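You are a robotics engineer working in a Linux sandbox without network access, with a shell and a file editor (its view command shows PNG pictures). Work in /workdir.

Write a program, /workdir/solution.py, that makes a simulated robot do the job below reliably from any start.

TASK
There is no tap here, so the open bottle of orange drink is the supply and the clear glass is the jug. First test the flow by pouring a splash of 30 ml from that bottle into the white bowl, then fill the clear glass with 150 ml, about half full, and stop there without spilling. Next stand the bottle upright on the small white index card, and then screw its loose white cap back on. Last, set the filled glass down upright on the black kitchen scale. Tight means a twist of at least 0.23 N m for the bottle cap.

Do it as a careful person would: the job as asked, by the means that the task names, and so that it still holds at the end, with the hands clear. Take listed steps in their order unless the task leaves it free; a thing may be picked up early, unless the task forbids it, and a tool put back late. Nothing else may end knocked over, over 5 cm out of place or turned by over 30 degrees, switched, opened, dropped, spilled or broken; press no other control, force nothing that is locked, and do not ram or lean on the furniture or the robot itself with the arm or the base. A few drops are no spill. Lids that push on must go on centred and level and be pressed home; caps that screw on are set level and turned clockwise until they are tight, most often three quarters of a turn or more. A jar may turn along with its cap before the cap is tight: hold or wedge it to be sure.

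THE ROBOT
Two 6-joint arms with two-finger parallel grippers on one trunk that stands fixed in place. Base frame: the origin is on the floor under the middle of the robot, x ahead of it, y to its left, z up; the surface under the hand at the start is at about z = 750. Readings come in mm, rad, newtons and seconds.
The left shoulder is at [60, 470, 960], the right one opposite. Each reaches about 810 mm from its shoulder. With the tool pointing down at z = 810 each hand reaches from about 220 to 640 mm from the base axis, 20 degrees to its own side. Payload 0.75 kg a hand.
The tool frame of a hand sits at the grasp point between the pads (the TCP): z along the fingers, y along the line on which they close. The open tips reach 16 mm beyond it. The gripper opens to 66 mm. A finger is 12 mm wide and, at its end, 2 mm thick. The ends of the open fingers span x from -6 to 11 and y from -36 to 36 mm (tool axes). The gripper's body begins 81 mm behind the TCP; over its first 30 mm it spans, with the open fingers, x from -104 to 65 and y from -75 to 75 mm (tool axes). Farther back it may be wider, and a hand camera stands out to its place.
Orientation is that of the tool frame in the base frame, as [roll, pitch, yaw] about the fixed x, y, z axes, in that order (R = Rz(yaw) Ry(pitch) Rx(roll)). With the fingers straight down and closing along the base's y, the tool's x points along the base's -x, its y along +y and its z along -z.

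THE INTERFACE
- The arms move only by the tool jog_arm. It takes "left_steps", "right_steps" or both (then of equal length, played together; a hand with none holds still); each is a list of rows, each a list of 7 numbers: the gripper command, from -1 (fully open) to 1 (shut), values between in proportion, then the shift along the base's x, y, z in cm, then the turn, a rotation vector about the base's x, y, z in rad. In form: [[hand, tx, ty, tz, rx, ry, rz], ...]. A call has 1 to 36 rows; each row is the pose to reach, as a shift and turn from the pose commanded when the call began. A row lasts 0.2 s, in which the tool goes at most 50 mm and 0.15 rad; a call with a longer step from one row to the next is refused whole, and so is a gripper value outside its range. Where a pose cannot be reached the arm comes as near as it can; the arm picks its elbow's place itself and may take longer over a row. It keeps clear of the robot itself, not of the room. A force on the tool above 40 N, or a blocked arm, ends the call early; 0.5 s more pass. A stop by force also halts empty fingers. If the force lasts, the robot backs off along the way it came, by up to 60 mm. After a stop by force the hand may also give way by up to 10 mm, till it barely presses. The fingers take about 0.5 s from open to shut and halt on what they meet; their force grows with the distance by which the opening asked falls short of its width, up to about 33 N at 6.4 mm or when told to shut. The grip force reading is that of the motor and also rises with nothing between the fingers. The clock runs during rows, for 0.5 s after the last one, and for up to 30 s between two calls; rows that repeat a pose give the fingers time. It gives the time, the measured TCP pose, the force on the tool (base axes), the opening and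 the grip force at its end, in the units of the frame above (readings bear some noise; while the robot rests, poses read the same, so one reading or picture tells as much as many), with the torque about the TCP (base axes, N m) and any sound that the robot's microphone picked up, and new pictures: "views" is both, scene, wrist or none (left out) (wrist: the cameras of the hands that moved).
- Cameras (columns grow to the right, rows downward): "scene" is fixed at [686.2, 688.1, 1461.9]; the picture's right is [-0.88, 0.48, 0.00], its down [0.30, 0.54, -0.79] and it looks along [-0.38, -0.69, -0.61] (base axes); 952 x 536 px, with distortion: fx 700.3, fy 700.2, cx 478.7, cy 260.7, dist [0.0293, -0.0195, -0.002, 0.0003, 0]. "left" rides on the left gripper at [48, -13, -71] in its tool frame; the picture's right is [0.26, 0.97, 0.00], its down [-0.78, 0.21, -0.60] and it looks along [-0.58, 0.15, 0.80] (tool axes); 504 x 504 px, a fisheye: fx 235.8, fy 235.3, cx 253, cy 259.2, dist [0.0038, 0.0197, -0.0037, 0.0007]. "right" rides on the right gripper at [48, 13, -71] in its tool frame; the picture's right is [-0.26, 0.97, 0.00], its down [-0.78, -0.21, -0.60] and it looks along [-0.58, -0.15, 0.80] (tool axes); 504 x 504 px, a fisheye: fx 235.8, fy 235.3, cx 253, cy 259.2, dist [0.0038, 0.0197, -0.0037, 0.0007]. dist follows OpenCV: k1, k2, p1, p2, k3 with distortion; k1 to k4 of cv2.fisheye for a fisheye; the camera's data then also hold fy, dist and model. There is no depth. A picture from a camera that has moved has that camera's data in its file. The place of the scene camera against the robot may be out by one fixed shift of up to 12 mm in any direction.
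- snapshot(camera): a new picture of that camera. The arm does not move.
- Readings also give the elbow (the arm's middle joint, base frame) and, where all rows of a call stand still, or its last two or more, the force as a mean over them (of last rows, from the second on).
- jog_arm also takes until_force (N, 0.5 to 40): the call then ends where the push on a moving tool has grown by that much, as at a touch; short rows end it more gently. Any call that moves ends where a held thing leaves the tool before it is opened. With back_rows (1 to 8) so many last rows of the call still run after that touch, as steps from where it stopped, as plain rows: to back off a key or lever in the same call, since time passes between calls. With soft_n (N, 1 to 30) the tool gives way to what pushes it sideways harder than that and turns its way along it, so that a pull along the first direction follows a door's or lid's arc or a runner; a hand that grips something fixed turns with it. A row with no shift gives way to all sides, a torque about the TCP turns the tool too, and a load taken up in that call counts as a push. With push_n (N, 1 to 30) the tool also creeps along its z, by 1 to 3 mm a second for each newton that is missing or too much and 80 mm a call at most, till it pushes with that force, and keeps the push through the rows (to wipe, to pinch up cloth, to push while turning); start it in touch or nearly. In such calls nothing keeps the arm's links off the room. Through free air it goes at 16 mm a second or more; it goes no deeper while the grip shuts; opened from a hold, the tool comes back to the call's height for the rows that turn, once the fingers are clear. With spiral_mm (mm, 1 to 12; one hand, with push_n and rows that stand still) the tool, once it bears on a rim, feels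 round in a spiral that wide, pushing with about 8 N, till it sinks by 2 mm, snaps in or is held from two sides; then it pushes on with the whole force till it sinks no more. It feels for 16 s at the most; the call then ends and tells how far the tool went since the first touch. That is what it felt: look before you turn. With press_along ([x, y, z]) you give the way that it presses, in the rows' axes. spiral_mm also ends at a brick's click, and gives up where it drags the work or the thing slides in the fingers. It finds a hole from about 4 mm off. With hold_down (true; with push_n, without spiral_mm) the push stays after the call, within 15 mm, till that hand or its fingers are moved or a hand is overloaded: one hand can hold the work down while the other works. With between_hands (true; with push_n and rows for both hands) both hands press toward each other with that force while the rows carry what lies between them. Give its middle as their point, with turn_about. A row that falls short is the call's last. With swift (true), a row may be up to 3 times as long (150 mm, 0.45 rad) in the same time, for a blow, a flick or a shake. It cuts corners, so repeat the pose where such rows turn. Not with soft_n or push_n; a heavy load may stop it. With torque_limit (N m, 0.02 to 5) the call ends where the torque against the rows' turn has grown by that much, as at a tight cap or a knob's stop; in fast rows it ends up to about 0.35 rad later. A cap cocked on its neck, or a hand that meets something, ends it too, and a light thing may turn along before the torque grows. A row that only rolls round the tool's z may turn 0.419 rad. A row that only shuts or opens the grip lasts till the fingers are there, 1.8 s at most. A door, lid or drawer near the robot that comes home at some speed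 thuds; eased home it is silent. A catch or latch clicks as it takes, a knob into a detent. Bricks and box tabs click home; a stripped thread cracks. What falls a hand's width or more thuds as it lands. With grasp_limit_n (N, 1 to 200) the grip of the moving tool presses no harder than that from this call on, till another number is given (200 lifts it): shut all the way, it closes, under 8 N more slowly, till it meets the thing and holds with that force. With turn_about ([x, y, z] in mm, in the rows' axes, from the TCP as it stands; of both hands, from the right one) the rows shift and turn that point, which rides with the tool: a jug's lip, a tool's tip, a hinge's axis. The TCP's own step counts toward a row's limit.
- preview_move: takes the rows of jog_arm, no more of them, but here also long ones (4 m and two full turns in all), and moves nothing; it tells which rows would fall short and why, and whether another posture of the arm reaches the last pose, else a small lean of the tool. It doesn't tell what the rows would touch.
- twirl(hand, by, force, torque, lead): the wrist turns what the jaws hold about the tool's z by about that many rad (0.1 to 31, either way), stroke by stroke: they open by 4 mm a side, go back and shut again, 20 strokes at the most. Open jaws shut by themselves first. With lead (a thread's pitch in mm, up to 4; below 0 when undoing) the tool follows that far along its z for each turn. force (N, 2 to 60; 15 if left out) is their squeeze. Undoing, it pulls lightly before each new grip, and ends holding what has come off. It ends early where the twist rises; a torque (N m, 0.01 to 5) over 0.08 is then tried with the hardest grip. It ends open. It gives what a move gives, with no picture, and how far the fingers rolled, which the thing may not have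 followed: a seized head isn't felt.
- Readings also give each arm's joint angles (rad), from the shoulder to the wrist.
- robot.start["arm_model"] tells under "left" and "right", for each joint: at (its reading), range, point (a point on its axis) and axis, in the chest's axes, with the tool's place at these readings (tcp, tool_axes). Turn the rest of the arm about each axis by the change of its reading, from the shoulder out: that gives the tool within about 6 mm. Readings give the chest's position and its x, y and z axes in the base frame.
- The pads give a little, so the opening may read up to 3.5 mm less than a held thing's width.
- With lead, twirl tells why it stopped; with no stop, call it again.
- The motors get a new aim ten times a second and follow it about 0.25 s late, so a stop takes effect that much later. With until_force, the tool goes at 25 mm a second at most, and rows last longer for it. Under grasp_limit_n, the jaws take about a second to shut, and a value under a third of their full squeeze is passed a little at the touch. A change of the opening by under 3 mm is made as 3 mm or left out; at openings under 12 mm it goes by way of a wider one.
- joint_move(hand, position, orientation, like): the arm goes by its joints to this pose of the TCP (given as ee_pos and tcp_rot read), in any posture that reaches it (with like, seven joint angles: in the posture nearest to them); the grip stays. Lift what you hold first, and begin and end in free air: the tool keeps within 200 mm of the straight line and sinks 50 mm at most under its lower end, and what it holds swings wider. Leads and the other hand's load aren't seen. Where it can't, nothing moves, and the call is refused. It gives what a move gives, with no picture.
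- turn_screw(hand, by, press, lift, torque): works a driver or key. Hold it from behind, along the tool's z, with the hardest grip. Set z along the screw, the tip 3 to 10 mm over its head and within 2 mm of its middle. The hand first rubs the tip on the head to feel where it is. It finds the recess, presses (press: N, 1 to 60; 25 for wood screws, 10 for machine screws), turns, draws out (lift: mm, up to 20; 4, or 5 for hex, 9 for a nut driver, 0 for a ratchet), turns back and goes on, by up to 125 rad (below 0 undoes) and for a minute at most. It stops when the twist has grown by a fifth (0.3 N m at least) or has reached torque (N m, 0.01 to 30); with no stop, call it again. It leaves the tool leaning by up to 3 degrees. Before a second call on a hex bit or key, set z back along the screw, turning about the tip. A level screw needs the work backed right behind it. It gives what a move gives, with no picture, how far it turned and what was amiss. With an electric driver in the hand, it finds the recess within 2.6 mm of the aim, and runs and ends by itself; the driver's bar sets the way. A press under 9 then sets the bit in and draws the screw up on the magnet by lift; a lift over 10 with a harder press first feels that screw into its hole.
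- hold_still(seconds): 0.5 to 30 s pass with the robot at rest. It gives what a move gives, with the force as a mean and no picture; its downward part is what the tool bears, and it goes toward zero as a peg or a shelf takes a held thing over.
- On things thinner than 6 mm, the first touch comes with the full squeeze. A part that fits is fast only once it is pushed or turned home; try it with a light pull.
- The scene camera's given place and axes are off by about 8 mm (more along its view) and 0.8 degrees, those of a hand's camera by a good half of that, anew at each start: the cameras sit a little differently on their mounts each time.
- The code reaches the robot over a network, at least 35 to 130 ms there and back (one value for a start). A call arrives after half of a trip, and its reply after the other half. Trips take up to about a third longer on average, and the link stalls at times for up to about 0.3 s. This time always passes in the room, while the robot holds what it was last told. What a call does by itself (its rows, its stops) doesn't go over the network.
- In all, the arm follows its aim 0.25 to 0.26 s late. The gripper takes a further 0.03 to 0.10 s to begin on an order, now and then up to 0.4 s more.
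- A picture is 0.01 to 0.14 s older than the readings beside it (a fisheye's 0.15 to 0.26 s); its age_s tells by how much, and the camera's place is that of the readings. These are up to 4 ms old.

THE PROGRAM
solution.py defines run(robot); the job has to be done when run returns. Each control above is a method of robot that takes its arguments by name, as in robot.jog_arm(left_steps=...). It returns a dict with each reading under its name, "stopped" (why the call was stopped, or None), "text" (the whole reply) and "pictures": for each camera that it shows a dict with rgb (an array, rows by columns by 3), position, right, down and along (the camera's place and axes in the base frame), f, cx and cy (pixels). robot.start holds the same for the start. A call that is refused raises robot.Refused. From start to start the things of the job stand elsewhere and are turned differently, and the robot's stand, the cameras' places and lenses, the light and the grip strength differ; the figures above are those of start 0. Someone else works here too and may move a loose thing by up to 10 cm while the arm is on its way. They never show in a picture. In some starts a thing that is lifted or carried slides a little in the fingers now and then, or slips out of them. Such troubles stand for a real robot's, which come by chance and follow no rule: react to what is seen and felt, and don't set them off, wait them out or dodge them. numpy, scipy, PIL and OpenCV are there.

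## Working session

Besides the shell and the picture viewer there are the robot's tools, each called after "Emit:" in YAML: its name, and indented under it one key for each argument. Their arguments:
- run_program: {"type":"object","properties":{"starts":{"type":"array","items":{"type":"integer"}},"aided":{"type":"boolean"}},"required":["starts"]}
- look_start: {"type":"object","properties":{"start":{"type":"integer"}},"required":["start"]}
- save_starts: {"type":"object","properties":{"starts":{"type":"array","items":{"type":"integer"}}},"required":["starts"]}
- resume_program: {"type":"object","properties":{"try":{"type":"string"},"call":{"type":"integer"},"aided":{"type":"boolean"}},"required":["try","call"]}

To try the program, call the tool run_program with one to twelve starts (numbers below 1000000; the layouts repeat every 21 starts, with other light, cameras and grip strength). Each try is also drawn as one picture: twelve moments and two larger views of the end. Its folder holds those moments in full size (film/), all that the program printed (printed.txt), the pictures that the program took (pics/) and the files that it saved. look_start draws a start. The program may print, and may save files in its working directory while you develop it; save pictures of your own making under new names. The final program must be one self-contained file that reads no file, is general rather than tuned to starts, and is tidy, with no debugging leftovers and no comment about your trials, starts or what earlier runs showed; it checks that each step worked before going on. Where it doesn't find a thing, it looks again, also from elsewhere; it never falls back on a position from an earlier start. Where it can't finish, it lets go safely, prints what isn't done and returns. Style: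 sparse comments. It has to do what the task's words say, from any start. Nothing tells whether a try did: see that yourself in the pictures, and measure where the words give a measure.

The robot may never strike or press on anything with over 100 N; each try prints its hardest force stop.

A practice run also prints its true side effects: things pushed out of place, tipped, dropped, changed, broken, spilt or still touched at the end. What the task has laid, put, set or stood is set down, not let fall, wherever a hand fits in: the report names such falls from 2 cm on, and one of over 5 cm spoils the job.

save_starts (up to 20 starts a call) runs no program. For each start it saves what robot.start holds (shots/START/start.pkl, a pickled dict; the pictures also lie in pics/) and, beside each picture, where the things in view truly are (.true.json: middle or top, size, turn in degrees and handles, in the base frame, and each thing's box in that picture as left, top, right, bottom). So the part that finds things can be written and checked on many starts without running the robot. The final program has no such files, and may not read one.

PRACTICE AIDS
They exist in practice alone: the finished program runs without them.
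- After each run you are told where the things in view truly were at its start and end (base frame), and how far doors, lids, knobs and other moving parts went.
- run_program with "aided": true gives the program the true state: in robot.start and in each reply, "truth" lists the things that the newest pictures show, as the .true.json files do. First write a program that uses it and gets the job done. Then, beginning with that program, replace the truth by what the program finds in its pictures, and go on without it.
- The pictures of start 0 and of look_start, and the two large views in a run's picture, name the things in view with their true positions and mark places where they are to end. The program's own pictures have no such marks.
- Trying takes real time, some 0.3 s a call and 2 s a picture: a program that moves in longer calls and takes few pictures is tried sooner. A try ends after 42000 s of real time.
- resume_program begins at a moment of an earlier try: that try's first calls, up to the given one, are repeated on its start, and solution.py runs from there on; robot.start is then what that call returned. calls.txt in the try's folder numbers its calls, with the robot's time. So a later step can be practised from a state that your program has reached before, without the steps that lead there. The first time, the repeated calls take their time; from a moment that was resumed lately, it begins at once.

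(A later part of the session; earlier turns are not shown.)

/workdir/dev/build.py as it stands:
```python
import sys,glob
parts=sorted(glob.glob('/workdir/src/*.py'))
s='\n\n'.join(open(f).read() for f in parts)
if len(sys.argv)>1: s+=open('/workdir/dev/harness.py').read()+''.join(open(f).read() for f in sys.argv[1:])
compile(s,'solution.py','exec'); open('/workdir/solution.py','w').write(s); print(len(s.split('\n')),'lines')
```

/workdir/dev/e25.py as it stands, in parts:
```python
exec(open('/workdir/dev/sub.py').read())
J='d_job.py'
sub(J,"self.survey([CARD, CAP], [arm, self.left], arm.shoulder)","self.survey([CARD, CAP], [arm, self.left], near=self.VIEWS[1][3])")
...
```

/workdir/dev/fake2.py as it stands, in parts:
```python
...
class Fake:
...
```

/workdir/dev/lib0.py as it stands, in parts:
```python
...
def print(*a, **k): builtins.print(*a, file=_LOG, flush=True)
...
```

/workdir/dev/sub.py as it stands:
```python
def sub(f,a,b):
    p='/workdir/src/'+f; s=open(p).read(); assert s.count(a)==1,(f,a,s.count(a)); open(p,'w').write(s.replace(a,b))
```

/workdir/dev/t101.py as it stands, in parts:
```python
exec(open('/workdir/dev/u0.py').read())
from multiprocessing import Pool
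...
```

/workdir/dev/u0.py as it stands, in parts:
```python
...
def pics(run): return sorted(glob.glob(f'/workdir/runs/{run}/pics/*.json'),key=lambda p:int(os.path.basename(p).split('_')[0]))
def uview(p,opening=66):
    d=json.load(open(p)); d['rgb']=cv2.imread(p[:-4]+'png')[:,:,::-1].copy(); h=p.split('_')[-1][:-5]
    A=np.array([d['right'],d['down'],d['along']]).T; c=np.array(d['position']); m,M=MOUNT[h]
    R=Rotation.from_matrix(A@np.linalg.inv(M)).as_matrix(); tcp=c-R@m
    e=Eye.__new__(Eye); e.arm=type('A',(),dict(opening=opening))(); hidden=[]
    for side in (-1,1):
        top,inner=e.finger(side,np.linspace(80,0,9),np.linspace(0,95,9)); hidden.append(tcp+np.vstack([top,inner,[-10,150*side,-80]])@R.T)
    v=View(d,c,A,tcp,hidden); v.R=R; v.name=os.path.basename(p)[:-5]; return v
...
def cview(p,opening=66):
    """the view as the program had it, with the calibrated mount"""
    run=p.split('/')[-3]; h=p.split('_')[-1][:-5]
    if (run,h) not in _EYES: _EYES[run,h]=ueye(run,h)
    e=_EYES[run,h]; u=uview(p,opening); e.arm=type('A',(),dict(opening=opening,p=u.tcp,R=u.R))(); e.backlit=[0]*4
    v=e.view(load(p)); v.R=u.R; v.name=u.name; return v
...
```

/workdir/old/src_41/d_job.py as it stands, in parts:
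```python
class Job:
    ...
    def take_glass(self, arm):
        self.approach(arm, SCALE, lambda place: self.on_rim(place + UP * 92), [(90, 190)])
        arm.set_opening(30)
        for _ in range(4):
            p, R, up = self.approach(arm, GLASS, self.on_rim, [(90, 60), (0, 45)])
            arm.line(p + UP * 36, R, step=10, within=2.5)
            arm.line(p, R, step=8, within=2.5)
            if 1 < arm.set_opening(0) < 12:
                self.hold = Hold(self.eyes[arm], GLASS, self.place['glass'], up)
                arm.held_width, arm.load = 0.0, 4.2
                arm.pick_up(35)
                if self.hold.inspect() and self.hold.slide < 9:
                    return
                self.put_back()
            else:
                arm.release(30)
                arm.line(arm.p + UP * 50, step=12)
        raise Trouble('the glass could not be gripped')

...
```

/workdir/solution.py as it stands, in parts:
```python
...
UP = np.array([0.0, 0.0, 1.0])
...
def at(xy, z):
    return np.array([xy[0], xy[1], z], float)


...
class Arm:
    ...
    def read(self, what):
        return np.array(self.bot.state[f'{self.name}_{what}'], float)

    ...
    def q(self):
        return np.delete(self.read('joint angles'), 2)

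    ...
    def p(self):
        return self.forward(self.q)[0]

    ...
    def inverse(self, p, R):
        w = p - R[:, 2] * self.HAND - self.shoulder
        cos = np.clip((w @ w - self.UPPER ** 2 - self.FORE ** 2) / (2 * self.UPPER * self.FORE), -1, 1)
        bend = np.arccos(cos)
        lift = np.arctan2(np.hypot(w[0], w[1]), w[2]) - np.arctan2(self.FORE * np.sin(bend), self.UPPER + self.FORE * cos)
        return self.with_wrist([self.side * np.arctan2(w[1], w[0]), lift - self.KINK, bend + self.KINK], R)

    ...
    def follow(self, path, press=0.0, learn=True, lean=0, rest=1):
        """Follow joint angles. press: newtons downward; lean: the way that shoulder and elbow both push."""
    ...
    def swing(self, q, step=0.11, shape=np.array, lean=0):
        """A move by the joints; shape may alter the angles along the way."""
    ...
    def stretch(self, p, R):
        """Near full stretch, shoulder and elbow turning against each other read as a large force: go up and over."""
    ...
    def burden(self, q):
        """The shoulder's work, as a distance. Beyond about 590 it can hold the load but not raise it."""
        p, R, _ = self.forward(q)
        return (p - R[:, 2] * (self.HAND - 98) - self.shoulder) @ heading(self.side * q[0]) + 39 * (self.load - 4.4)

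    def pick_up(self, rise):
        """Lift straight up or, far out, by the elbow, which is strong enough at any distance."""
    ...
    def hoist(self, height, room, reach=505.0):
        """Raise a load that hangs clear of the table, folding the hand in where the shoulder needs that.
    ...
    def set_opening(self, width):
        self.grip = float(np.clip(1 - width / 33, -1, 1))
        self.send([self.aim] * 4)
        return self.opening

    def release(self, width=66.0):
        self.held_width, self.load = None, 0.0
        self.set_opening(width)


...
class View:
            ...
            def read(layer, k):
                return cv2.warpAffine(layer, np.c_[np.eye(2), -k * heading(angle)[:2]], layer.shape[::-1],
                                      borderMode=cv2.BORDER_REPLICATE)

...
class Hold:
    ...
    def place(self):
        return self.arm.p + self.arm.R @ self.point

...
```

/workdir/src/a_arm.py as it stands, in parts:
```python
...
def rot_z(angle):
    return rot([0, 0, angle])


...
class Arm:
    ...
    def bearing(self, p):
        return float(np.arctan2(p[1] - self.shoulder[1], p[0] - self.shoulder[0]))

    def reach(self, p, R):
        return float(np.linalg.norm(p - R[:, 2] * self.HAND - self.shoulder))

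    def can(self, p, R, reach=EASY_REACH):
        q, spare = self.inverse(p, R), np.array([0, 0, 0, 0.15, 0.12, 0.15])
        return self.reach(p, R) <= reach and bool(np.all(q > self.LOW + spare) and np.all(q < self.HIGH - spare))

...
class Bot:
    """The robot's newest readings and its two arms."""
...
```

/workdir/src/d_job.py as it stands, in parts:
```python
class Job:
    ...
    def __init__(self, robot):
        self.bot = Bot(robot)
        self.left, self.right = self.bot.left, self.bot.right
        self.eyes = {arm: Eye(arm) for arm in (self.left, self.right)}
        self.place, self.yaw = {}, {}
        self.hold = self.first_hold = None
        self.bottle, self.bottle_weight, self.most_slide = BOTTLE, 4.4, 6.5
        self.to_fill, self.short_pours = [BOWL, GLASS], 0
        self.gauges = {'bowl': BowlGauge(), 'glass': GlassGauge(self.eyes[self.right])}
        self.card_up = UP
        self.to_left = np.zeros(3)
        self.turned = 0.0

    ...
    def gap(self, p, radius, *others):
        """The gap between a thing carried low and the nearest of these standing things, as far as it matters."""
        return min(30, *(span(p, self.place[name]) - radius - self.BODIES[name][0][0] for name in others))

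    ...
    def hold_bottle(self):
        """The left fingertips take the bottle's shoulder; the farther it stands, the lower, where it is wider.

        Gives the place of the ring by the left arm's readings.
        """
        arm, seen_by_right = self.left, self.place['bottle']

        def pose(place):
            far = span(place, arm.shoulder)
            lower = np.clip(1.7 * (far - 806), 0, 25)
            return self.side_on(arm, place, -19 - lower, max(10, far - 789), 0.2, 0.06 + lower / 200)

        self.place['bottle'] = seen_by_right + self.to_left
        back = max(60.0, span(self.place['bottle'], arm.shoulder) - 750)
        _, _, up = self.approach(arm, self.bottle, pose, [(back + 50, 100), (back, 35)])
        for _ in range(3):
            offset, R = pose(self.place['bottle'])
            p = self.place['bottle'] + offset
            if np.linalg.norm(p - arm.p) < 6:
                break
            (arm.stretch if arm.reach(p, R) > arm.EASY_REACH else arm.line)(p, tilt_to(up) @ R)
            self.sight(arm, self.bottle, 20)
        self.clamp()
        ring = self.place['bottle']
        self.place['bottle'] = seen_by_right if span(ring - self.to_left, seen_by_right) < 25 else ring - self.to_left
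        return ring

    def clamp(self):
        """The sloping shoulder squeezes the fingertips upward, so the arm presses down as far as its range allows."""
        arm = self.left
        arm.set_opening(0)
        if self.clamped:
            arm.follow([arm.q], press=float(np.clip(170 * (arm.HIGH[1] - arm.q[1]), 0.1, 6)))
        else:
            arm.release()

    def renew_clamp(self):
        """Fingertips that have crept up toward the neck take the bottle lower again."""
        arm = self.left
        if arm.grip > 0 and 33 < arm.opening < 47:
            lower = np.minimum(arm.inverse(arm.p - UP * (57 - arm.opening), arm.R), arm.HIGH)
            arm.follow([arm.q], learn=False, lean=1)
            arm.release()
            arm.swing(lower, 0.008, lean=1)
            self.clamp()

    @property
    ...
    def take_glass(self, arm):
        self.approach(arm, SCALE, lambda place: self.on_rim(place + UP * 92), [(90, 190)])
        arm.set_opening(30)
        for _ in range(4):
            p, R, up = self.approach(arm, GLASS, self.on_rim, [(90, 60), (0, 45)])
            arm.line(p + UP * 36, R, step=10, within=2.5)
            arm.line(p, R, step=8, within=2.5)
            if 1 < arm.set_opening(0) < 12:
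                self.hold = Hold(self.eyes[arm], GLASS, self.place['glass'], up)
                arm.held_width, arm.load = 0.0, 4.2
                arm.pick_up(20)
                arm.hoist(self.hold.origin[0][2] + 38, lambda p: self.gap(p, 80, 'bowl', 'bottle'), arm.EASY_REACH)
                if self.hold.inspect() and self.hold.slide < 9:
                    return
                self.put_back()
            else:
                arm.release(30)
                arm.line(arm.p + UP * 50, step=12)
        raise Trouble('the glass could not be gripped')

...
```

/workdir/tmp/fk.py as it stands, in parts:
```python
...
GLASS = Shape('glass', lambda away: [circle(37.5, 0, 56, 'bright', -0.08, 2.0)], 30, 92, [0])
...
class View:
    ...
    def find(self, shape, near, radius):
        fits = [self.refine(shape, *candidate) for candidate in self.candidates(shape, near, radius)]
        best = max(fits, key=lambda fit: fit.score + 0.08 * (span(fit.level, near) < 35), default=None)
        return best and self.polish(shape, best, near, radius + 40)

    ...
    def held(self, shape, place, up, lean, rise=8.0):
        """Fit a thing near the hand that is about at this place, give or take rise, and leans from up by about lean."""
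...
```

```bash
cd /workdir; cat > dev/e26.py <<'E'
exec(open('/workdir/dev/sub.py').read())
J='d_job.py'
sub(J,'''        self.clamp()
        ring = self.place['bottle']
''','''        self.clamp_place = arm.p
        self.clamp()
        self.renew_clamp()
        ring = self.place['bottle']
''')
sub(J,"        self.to_left = np.zeros(3)\n","        self.to_left, self.clamp_place = np.zeros(3), None\n")
sub(J,'''        arm = self.left
        arm.set_opening(0)
        if self.clamped:
            arm.follow([arm.q], press=float(np.clip(170 * (arm.HIGH[1] - arm.q[1]), 0.1, 6)))
        else:
            arm.release()
''','''        arm = self.left
        arm.follow([arm.q], learn=False, lean=1)
        arm.set_opening(0)
        if self.clamped:
            arm.follow([arm.q], press=float(np.clip(170 * (arm.HIGH[1] - arm.q[1]), 0.1, 6)))
''')
sub(J,'''take the bottle lower again."""''','''take the bottle lower again, or else let go of it."""''')
sub(J,'''            lower = np.minimum(arm.inverse(arm.p - UP * (57 - arm.opening), arm.R), arm.HIGH)
            arm.follow([arm.q], learn=False, lean=1)
            arm.release()
            arm.swing(lower, 0.008, lean=1)
            self.clamp()
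''','''            lower, R = at(self.clamp_place, arm.p[2] + arm.opening - 57), arm.R
            arm.follow([arm.q], learn=False, lean=1)
            arm.release()
            arm.stretch(lower, R)
            self.clamp()
        if arm.grip > 0 and not self.clamped:
            arm.release()
''')
sub(J,'''                arm.pick_up(20)
                arm.hoist(self.hold.origin[0][2] + 38, lambda p: self.gap(p, 80, 'bowl', 'bottle'), arm.EASY_REACH)
''','''                arm.pick_up(35)
                if arm.burden(arm.q) > 560:
                    arm.hoist(self.hold.origin[0][2] + 38, lambda p: self.gap(p, 80, 'bowl', 'bottle'), reach=560)
''')
E
python3 dev/e26.py && python3 dev/build.py && cp solution.py old/sol45.py && cat dev/x3.py >> solution.py
```

```text
1682 lines
```

Emit:
run_program:
  starts: [135,129,125,116]
  aided: true

```text
start 135: the program ran to its end; ended at 445 s after 259 calls; force stops 0; side effects: none; picture: runs/045_start135/film.png
truly, at the start (base frame, mm): sports drink bottle middle [560.0, -40.0, 852.0], turned -90.0 degrees; cereal bowl middle [528.0, 340.0, 784.0], turned 87.0 degrees; tumbler middle [532.0, 61.0, 796.0], turned 6.0 degrees; index card middle [547.0, -183.0, 751.0], turned 100.0 degrees; kitchen scale middle [350.0, 84.0, 759.0], turned 160.0 degrees; kitchen scale tare button middle [328.0, 184.0, 769.0], slid to -0.0 (shut 0.0, open 2.0); bottle cap middle [430.0, -90.0, 757.0], turned -90.0 degrees; paracord middle [630.0, 203.0, 753.0]; shaker lid middle [677.0, 285.0, 831.0], turned -52.0 degrees; pepper dial middle [676.0, 286.0, 830.0], turned to 90.0 degrees (shut 0.0, open 90.0); cord lock middle [635.0, -619.0, 756.0], turned -75.0 degrees
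truly, at the end (base frame, mm): sports drink bottle middle [540.0, -171.0, 854.0], turned -96.0 degrees; cereal bowl middle [528.0, 340.0, 784.0], turned 87.0 degrees; tumbler middle [343.0, 63.0, 814.0], turned -14.0 degrees; index card middle [542.0, -169.0, 751.0], turned 101.0 degrees; kitchen scale middle [350.0, 84.0, 759.0], turned 160.0 degrees; bottle cap middle [540.0, -171.0, 952.0], turned -52.0 degrees; paracord offcut middle [571.0, -406.0, 752.0]; shaker lid middle [677.0, 285.0, 831.0], turned -52.0 degrees; pepper dial middle [676.0, 286.0, 830.0], turned to 90.0 degrees (shut 0.0, open 90.0); paracord offcut middle [566.0, 576.0, 752.0]; pepper shaker middle [677.0, 285.0, 791.0], turned -52.0 degrees; shaker lid middle [706.0, 248.0, 831.0], turned -70.0 degrees; salt dial middle [707.0, 248.0, 830.0], turned to 0.0 degrees (shut 0.0, open 90.0); kitchen scale tare button middle [328.0, 184.0, 769.0], slid to -0.0 (shut 0.0, open 2.0); cord lock middle [635.0, -619.0, 756.0], turned -75.0 degrees; paracord middle [653.0, -265.0, 753.0]
truly, parts that move: kitchen scale tare button slides from 0 (shut) to 2 (open) mm: -0 at the start, -0 to -0 on the way, -0 at the end; pepper dial turns from 0 (shut) to 90 (open) degrees: 90 at the start, 90 to 90 on the way, 90 at the end; salt dial turns from 0 (shut) to 90 (open) degrees: 0 at the start, 0 to 0 on the way, 0 at the end; right sunglasses arm turns from 0 (shut) to 90 (open) degrees: 0 at the start, 0 to 0 on the way, 0 at the end; left sunglasses arm turns from 0 (shut) to 82 (open) degrees: -0 at the start, -0 to -0 on the way, -0 at the end

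start 129: the program ran to its end; ended at 409 s after 257 calls; force stops 0; side effects: none; picture: runs/045_start129/film.png
truly, at the start (base frame, mm): sports drink bottle middle [539.0, 12.0, 852.0], turned -9.0 degrees; cereal bowl middle [369.0, 358.0, 784.0], turned 36.0 degrees; tumbler middle [536.0, 209.0, 796.0], turned -169.0 degrees; index card middle [527.0, -141.0, 751.0], turned 92.0 degrees; kitchen scale middle [365.0, 120.0, 759.0], turned -90.0 degrees; kitchen scale tare button middle [279.0, 65.0, 769.0], slid to -0.0 (shut 0.0, open 2.0); bottle cap middle [430.0, -40.0, 757.0], turned -90.0 degrees; cord lock middle [635.0, -569.0, 756.0], turned -75.0 degrees
truly, at the end (base frame, mm): sports drink bottle middle [527.0, -144.0, 854.0], turned -19.0 degrees; cereal bowl middle [369.0, 358.0, 784.0], turned 36.0 degrees; tumbler middle [357.0, 103.0, 814.0], turned 178.0 degrees; index card middle [528.0, -141.0, 751.0], turned 92.0 degrees; kitchen scale middle [365.0, 120.0, 759.0], turned -90.0 degrees; bottle cap middle [527.0, -144.0, 952.0], turned -43.0 degrees; shaker lid middle [676.0, 336.0, 831.0], turned -52.0 degrees; pepper dial middle [676.0, 336.0, 830.0], turned to 90.0 degrees (shut 0.0, open 90.0); paracord offcut middle [571.0, -356.0, 752.0]; shaker lid middle [706.0, 298.0, 831.0], turned -70.0 degrees; salt dial middle [707.0, 298.0, 830.0], turned to 0.0 degrees (shut 0.0, open 90.0); pepper shaker middle [676.0, 336.0, 791.0], turned -52.0 degrees; cord lock middle [635.0, -569.0, 756.0], turned -75.0 degrees; paracord offcut middle [566.0, 626.0, 752.0]; salt shaker middle [706.0, 298.0, 791.0], turned -70.0 degrees; paracord middle [630.0, 253.0, 753.0]
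truly, parts that move: kitchen scale tare button slides from 0 (shut) to 2 (open) mm: -0 at the start, -0 to -0 on the way, -0 at the end; pepper dial turns from 0 (shut) to 90 (open) degrees: 90 at the start, 90 to 90 on the way, 90 at the end; salt dial turns from 0 (shut) to 90 (open) degrees: 0 at the start, 0 to 0 on the way, 0 at the end; right sunglasses arm turns from 0 (shut) to 90 (open) degrees: 0 at the start, 0 to 0 on the way, 0 at the end; left sunglasses arm turns from 0 (shut) to 82 (open) degrees: -0 at the start, -0 to -0 on the way, -0 at the end

start 125: the program ran to its end; ended at 366 s after 197 calls; force stops 0; side effects: tumbler is still touched; picture: runs/045_start125/film.png
truly, at the start (base frame, mm): sports drink bottle middle [496.0, -29.0, 852.0], turned -4.0 degrees; cereal bowl middle [384.0, 258.0, 784.0], turned -143.0 degrees; tumbler middle [515.0, 80.0, 796.0], turned 1.0 degrees; index card middle [473.0, -246.0, 751.0], turned 152.0 degrees; kitchen scale middle [315.0, 20.0, 759.0], turned -90.0 degrees; bottle cap middle [380.0, -140.0, 757.0], turned -90.0 degrees; kitchen scale tare button middle [229.0, -35.0, 769.0], slid to -0.0 (shut 0.0, open 2.0); shaker lid middle [627.0, 235.0, 831.0], turned -52.0 degrees; pepper dial middle [626.0, 236.0, 830.0], turned to 90.0 degrees (shut 0.0, open 90.0); paracord middle [580.0, 153.0, 753.0]; shaker lid middle [656.0, 198.0, 831.0], turned -70.0 degrees; salt dial middle [657.0, 198.0, 830.0], turned to 0.0 degrees (shut 0.0, open 90.0); pepper shaker middle [627.0, 235.0, 791.0], turned -52.0 degrees; salt shaker middle [656.0, 198.0, 791.0], turned -70.0 degrees
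truly, at the end (base frame, mm): sports drink bottle middle [464.0, -217.0, 854.0], turned -11.0 degrees; cereal bowl middle [384.0, 258.0, 784.0], turned -143.0 degrees; tumbler middle [523.0, 77.0, 837.0], turned 11.0 degrees; index card middle [458.0, -213.0, 751.0], turned 152.0 degrees; kitchen scale middle [315.0, 20.0, 759.0], turned -90.0 degrees; paracord middle [580.0, 153.0, 753.0]; shaker lid middle [656.0, 198.0, 831.0], turned -70.0 degrees; salt dial middle [657.0, 198.0, 830.0], turned to 0.0 degrees (shut 0.0, open 90.0); shaker lid middle [627.0, 235.0, 831.0], turned -52.0 degrees; pepper dial middle [626.0, 236.0, 830.0], turned to 90.0 degrees (shut 0.0, open 90.0); salt shaker middle [656.0, 198.0, 791.0], turned -70.0 degrees; pepper shaker middle [627.0, 235.0, 791.0], turned -52.0 degrees; left sunglasses arm middle [696.0, 26.0, 773.0], turned to -0.0 degrees (shut 0.0, open 82.0); bottle cap middle [464.0, -217.0, 952.0], turned -20.0 degrees; right sunglasses arm middle [711.0, -94.0, 773.0], turned to 0.0 degrees (shut 0.0, open 90.0); kitchen scale tare button middle [229.0, -35.0, 769.0], slid to -0.0 (shut 0.0, open 2.0)
truly, parts that move: kitchen scale tare button slides from 0 (shut) to 2 (open) mm: -0 at the start, -0 to -0 on the way, -0 at the end; pepper dial turns from 0 (shut) to 90 (open) degrees: 90 at the start, 90 to 90 on the way, 90 at the end; salt dial turns from 0 (shut) to 90 (open) degrees: 0 at the start, 0 to 0 on the way, 0 at the end; left sunglasses arm turns from 0 (shut) to 82 (open) degrees: -0 at the start, -0 to -0 on the way, -0 at the end; right sunglasses arm turns from 0 (shut) to 90 (open) degrees: 0 at the start, 0 to 0 on the way, 0 at the end

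start 116: the program ran to its end; ended at 452 s after 258 calls; force stops 0; side effects: none; picture: runs/045_start116/film.png
truly, at the start (base frame, mm): sports drink bottle middle [554.0, -6.0, 852.0], turned -169.0 degrees; cereal bowl middle [488.0, 333.0, 784.0], turned -19.0 degrees; tumbler middle [540.0, 90.0, 796.0], turned -90.0 degrees; index card middle [553.0, -183.0, 751.0], turned -96.0 degrees; kitchen scale middle [386.0, 69.0, 759.0], turned 171.0 degrees; kitchen scale tare button middle [344.0, 162.0, 769.0], slid to -0.0 (shut 0.0, open 2.0); bottle cap middle [430.0, -90.0, 757.0], turned -90.0 degrees; paracord middle [630.0, 203.0, 753.0]; shaker lid middle [677.0, 285.0, 831.0], turned -52.0 degrees; pepper dial middle [676.0, 286.0, 830.0], turned to 90.0 degrees (shut 0.0, open 90.0)
truly, at the end (base frame, mm): sports drink bottle middle [535.0, -163.0, 854.0], turned 177.0 degrees; cereal bowl middle [488.0, 333.0, 784.0], turned -19.0 degrees; tumbler middle [380.0, 59.0, 814.0], turned -93.0 degrees; index card middle [543.0, -164.0, 751.0], turned -96.0 degrees; kitchen scale middle [386.0, 69.0, 759.0], turned 171.0 degrees; bottle cap middle [535.0, -163.0, 952.0], turned -45.0 degrees; paracord offcut middle [571.0, -406.0, 752.0]; shaker lid middle [677.0, 285.0, 831.0], turned -52.0 degrees; pepper dial middle [676.0, 286.0, 830.0], turned to 90.0 degrees (shut 0.0, open 90.0); paracord offcut middle [566.0, 576.0, 752.0]; shaker lid middle [706.0, 248.0, 831.0], turned -70.0 degrees; pepper shaker middle [677.0, 285.0, 791.0], turned -52.0 degrees; salt dial middle [707.0, 248.0, 830.0], turned to 0.0 degrees (shut 0.0, open 90.0); paracord middle [653.0, -265.0, 753.0]; kitchen scale tare button middle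 [344.0, 162.0, 769.0], slid to -0.0 (shut 0.0, open 2.0); salt shaker middle [706.0, 248.0, 791.0], turned -70.0 degrees
truly, parts that move: kitchen scale tare button slides from 0 (shut) to 2 (open) mm: -0 at the start, -0 to -0 on the way, -0 at the end; pepper dial turns from 0 (shut) to 90 (open) degrees: 90 at the start, 90 to 90 on the way, 90 at the end; salt dial turns from 0 (shut) to 90 (open) degrees: 0 at the start, 0 to 0 on the way, 0 at the end; left sunglasses arm turns from 0 (shut) to 82 (open) degrees: -0 at the start, -0 to -0 on the way, -0 at the end; right sunglasses arm turns from 0 (shut) to 90 (open) degrees: 0 at the start, 0 to 0 on the way, 0 at the end
```

```bash
cd /workdir; python3 dev/build.py; tail -12 runs/045_start125/log.txt | cut -c1-200; for n in 135 129 125 116; do echo == $n; grep -v " G \|card\|^[0-9]* renew_clamp" runs/045_start$n/log.txt | grep "clamp\|hold_bottle\|check_cap\|True\|TROUB\|STOP" | cut -c1-120 ; grep " G " runs/045_start$n/log.txt | grep -v set_down | awk '{printf "%s/%s/%s ", $5,$7,$9} END {print ""}'; done
```

```text
1682 lines
265 renew_clamp None 54.0
278 turn_cap True 4.84 0.52 54.0
287   L hands_off<screw_on 54.0 z 922.26 r 783.94 F [ 4.3 -6.4 12.7] g 30.9
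289   L hands_off<screw_on 49.2 z 927.44 r 785.21 F [-11.3  12.4   4.4] g 28.2
329 on_card True ([458, -213, 751], 152, 791) B ([464, -217, 854], -11, 797) cap ([464, -217, 952], -20, 797)
340 CAPPED B ([464, -217, 854], -11, 797) cap ([464, -217, 952], -20, 797) ([458, -213, 751], 152, 791)
364   G take_glass<carry rise 23.48 burden 558.18 slide 0.0 ([521, 80, 815], 11, 604)
365   G take_glass<carry rise 32.87 burden 558.94 slide 0.0 ([523, 77, 825], 11, 607)
365   G take_glass<carry rise 32.87 burden 558.94 slide 0.0 ([523, 77, 825], 11, 607)
366   G onto_scale<carry rise 45.31 burden 559.26 slide 4.16 ([523, 77, 837], 11, 607)
366 TROUBLE Trouble the left hand cannot reach [327.0, 30.0, 884.0] B ([464, -217, 854], -11, 797) cap ([464, -217, 952], -20, 797)
366 ERR Trouble('the left hand cannot reach [327.0, 30.0, 884.0]')
== 135
202   L clamp<hold_bottle 53.4 z 923.22 r 788.98 F [ 3.  -4.2  4.9] g 31.2
203 hold_bottle [ 550.2 -160.6  938.9] 53.1 B ([537, -172, 855], -98, 800) cap ([450, -434, 1083], -131, 985)
229 check_cap None [ 537.1 -173.3  960.9] B ([539, -171, 855], -97, 800) cap ([540, -170, 955], -129, 800)
311 turn_cap True 4.98 0.49 51.9
31.86/499.28/0.0 31.86/499.28/0.0 40.7/499.71/1.73 44.83/429.02/1.73 44.83/429.02/1.73 
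== 129
194   L clamp<hold_bottle 52.2 z 927.24 r 759.0 F [-4.7  5.6  5.1] g 33.2
195 hold_bottle [ 533.2 -134.6  943.6] 52.6 B ([525, -145, 854], -17, 771) cap ([455, -433, 1087], -126, 986)
222 check_cap None [ 531.6 -145.5  962.3] B ([528, -144, 855], -17, 772) cap ([532, -143, 958], -136, 774)
303 turn_cap True 4.86 0.47 50.5
37.84/500.67/0.0 37.84/500.67/0.0 40.11/421.74/0.05 40.11/421.74/0.05 
== 125
176   L clamp<hold_bottle 53.8 z 921.27 r 783.81 F [-3.7  4.8  6.9] g 33.6
177   L clamp<hold_bottle 55.3 z 920.46 r 783.75 F [-2.1  1.6 14.1] g 33.0
177 hold_bottle [ 476.7 -205.8  940.8] 55.3 B ([463, -217, 854], -12, 796) cap ([449, -431, 1097], -105, 981)
202 check_cap None [ 462.  -219.2  962.8] B ([464, -217, 854], -12, 797) cap ([464, -216, 956], -103, 796)
278 turn_cap True 4.84 0.52 54.0
366 TROUBLE Trouble the left hand cannot reach [327.0, 30.0, 884.0] B ([464, -217, 854], -11, 797) cap ([464, -217, 952]
23.48/558.18/0.0 32.87/558.94/0.0 32.87/558.94/0.0 45.31/559.26/4.16 
== 116
221   L clamp<hold_bottle 53.0 z 922.2 r 784.57 F [-4.1  2.5  1.7] g 29.2
222   L clamp<hold_bottle 53.5 z 922.25 r 784.44 F [ 13.1 -14.4   9.4] g 31.5
222 hold_bottle [ 542.  -160.7  942.9] 53.5 B ([533, -164, 854], 177, 791) cap ([448, -433, 1086], -130, 983)
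244 check_cap None [ 530.9 -165.1  959.4] B ([533, -163, 854], 177, 790) cap ([533, -162, 955], -134, 789)
322 turn_cap True 4.72 0.67 54.8
40.16/576.85/0.0 40.23/571.49/0.0 61.26/566.81/0.0 47.21/566.37/0.0 37.88/567.28/0.0 37.88/567.28/0.0 39.32/566.24/5.19 47.27/567.97/5.19 50.7/467.22/5.19 50.7/467.22/5.19 
```

```bash
cd /workdir; cat > dev/t102.py <<'E'
exec(open('/workdir/dev/u0.py').read())
b=Bot(Fake(20)); arm=b.left
P=[p for p in pics('045_start125') if 'left' in p]
for p in P[-5:]:
    u=uview(p); print(u.name,u.tcp.round(),arm.inverse(u.tcp,u.R),round(arm.reach(u.tcp,u.R)), 'pitch',round(np.arcsin(-u.R[2,2]),2))
u0=uview(P[-2]); u=uview(P[-1])
v0=cview(P[-2],2); v=cview(P[-1],2)
g=np.array([515,80,842.])
s0=v0.find(GLASS,g,50); print(s0)
s0=v0.held(GLASS,s0.place,s0.up,.03); a0=v0.R.T@s0.up
s=v.held(GLASS,v.tcp+v.R@v0.R.T@(s0.place-v0.tcp),v.R@a0,.03); a=v.R.T@s.up; print(a0,a,s.score)
tgt=np.array([327,30,884.])
for extra in np.arange(-.6,.61,.15):
    R=rot_z(arm.bearing([315,20])-arm.bearing(u0.tcp)+extra)@u0.R
    R2=Rotation.align_vectors([R@a0],[R@a])[0].as_matrix()@R
    print(round(extra,2),arm.inverse(tgt,R),arm.inverse(tgt,R2),arm.can(tgt,R2))
E
python3 dev/t102.py
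```

```text
218_left [ 316.   55. 1047.] [ 1.05  0.33  1.17 -0.09  1.47 -2.61] 535 pitch 1.38
222_left [496. 133. 986.] [ 0.69  0.55  1.04 -0.09  1.33 -2.75] 553 pitch 1.33
224_left [523. 113. 879.] [ 0.67  0.72  1.1  -0.05  1.06 -2.75] 545 pitch 1.31
228_left [530. 114. 837.] [ 0.66  0.8   1.09 -0.03  1.02 -2.77] 547 pitch 1.33
231_left [529. 113. 870.] [ 0.66  0.77  1.03 -0.03  1.11 -2.77] 554 pitch 1.34
Seen(place=array([527.37,  78.33, 848.17]), up=array([0.07, 0.1 , 0.99]), yaw=np.float64(-7.721735340304583e-07), score=np.float64(0.683314421331762), level=array([526.71,  77.43, 844.49]))
[ 0.26 -0.07 -0.96] [ 0.22  0.01 -0.98] 0.7991337104131712
-0.6 [0.98 0.5  1.46 0.15 0.98 2.74] [0.95 0.55 1.39 0.22 1.08 2.71] True
-0.45 [0.99 0.49 1.48 0.11 0.95 2.92] [0.96 0.53 1.42 0.19 1.04 2.87] False
-0.3 [1.   0.49 1.49 0.07 0.93 3.11] [0.97 0.51 1.44 0.17 1.   3.04] False
-0.15 [ 1.02  0.48  1.5   0.02  0.92 -2.99] [ 0.98  0.5   1.46  0.13  0.97 -3.07] False
0.0 [ 1.03  0.48  1.5  -0.03  0.92 -2.8 ] [ 1.    0.49  1.48  0.09  0.95 -2.89] False
0.15 [ 1.05  0.49  1.49 -0.07  0.93 -2.61] [ 1.01  0.49  1.49  0.05  0.94 -2.7 ] True
0.3 [ 1.06  0.49  1.48 -0.12  0.95 -2.42] [ 1.03  0.49  1.49 -0.    0.93 -2.51] True
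0.45 [ 1.08  0.51  1.46 -0.16  0.98 -2.25] [ 1.04  0.49  1.49 -0.05  0.94 -2.32] True
0.6 [ 1.09  0.52  1.44 -0.19  1.02 -2.07] [ 1.05  0.49  1.48 -0.09  0.95 -2.14] True
```

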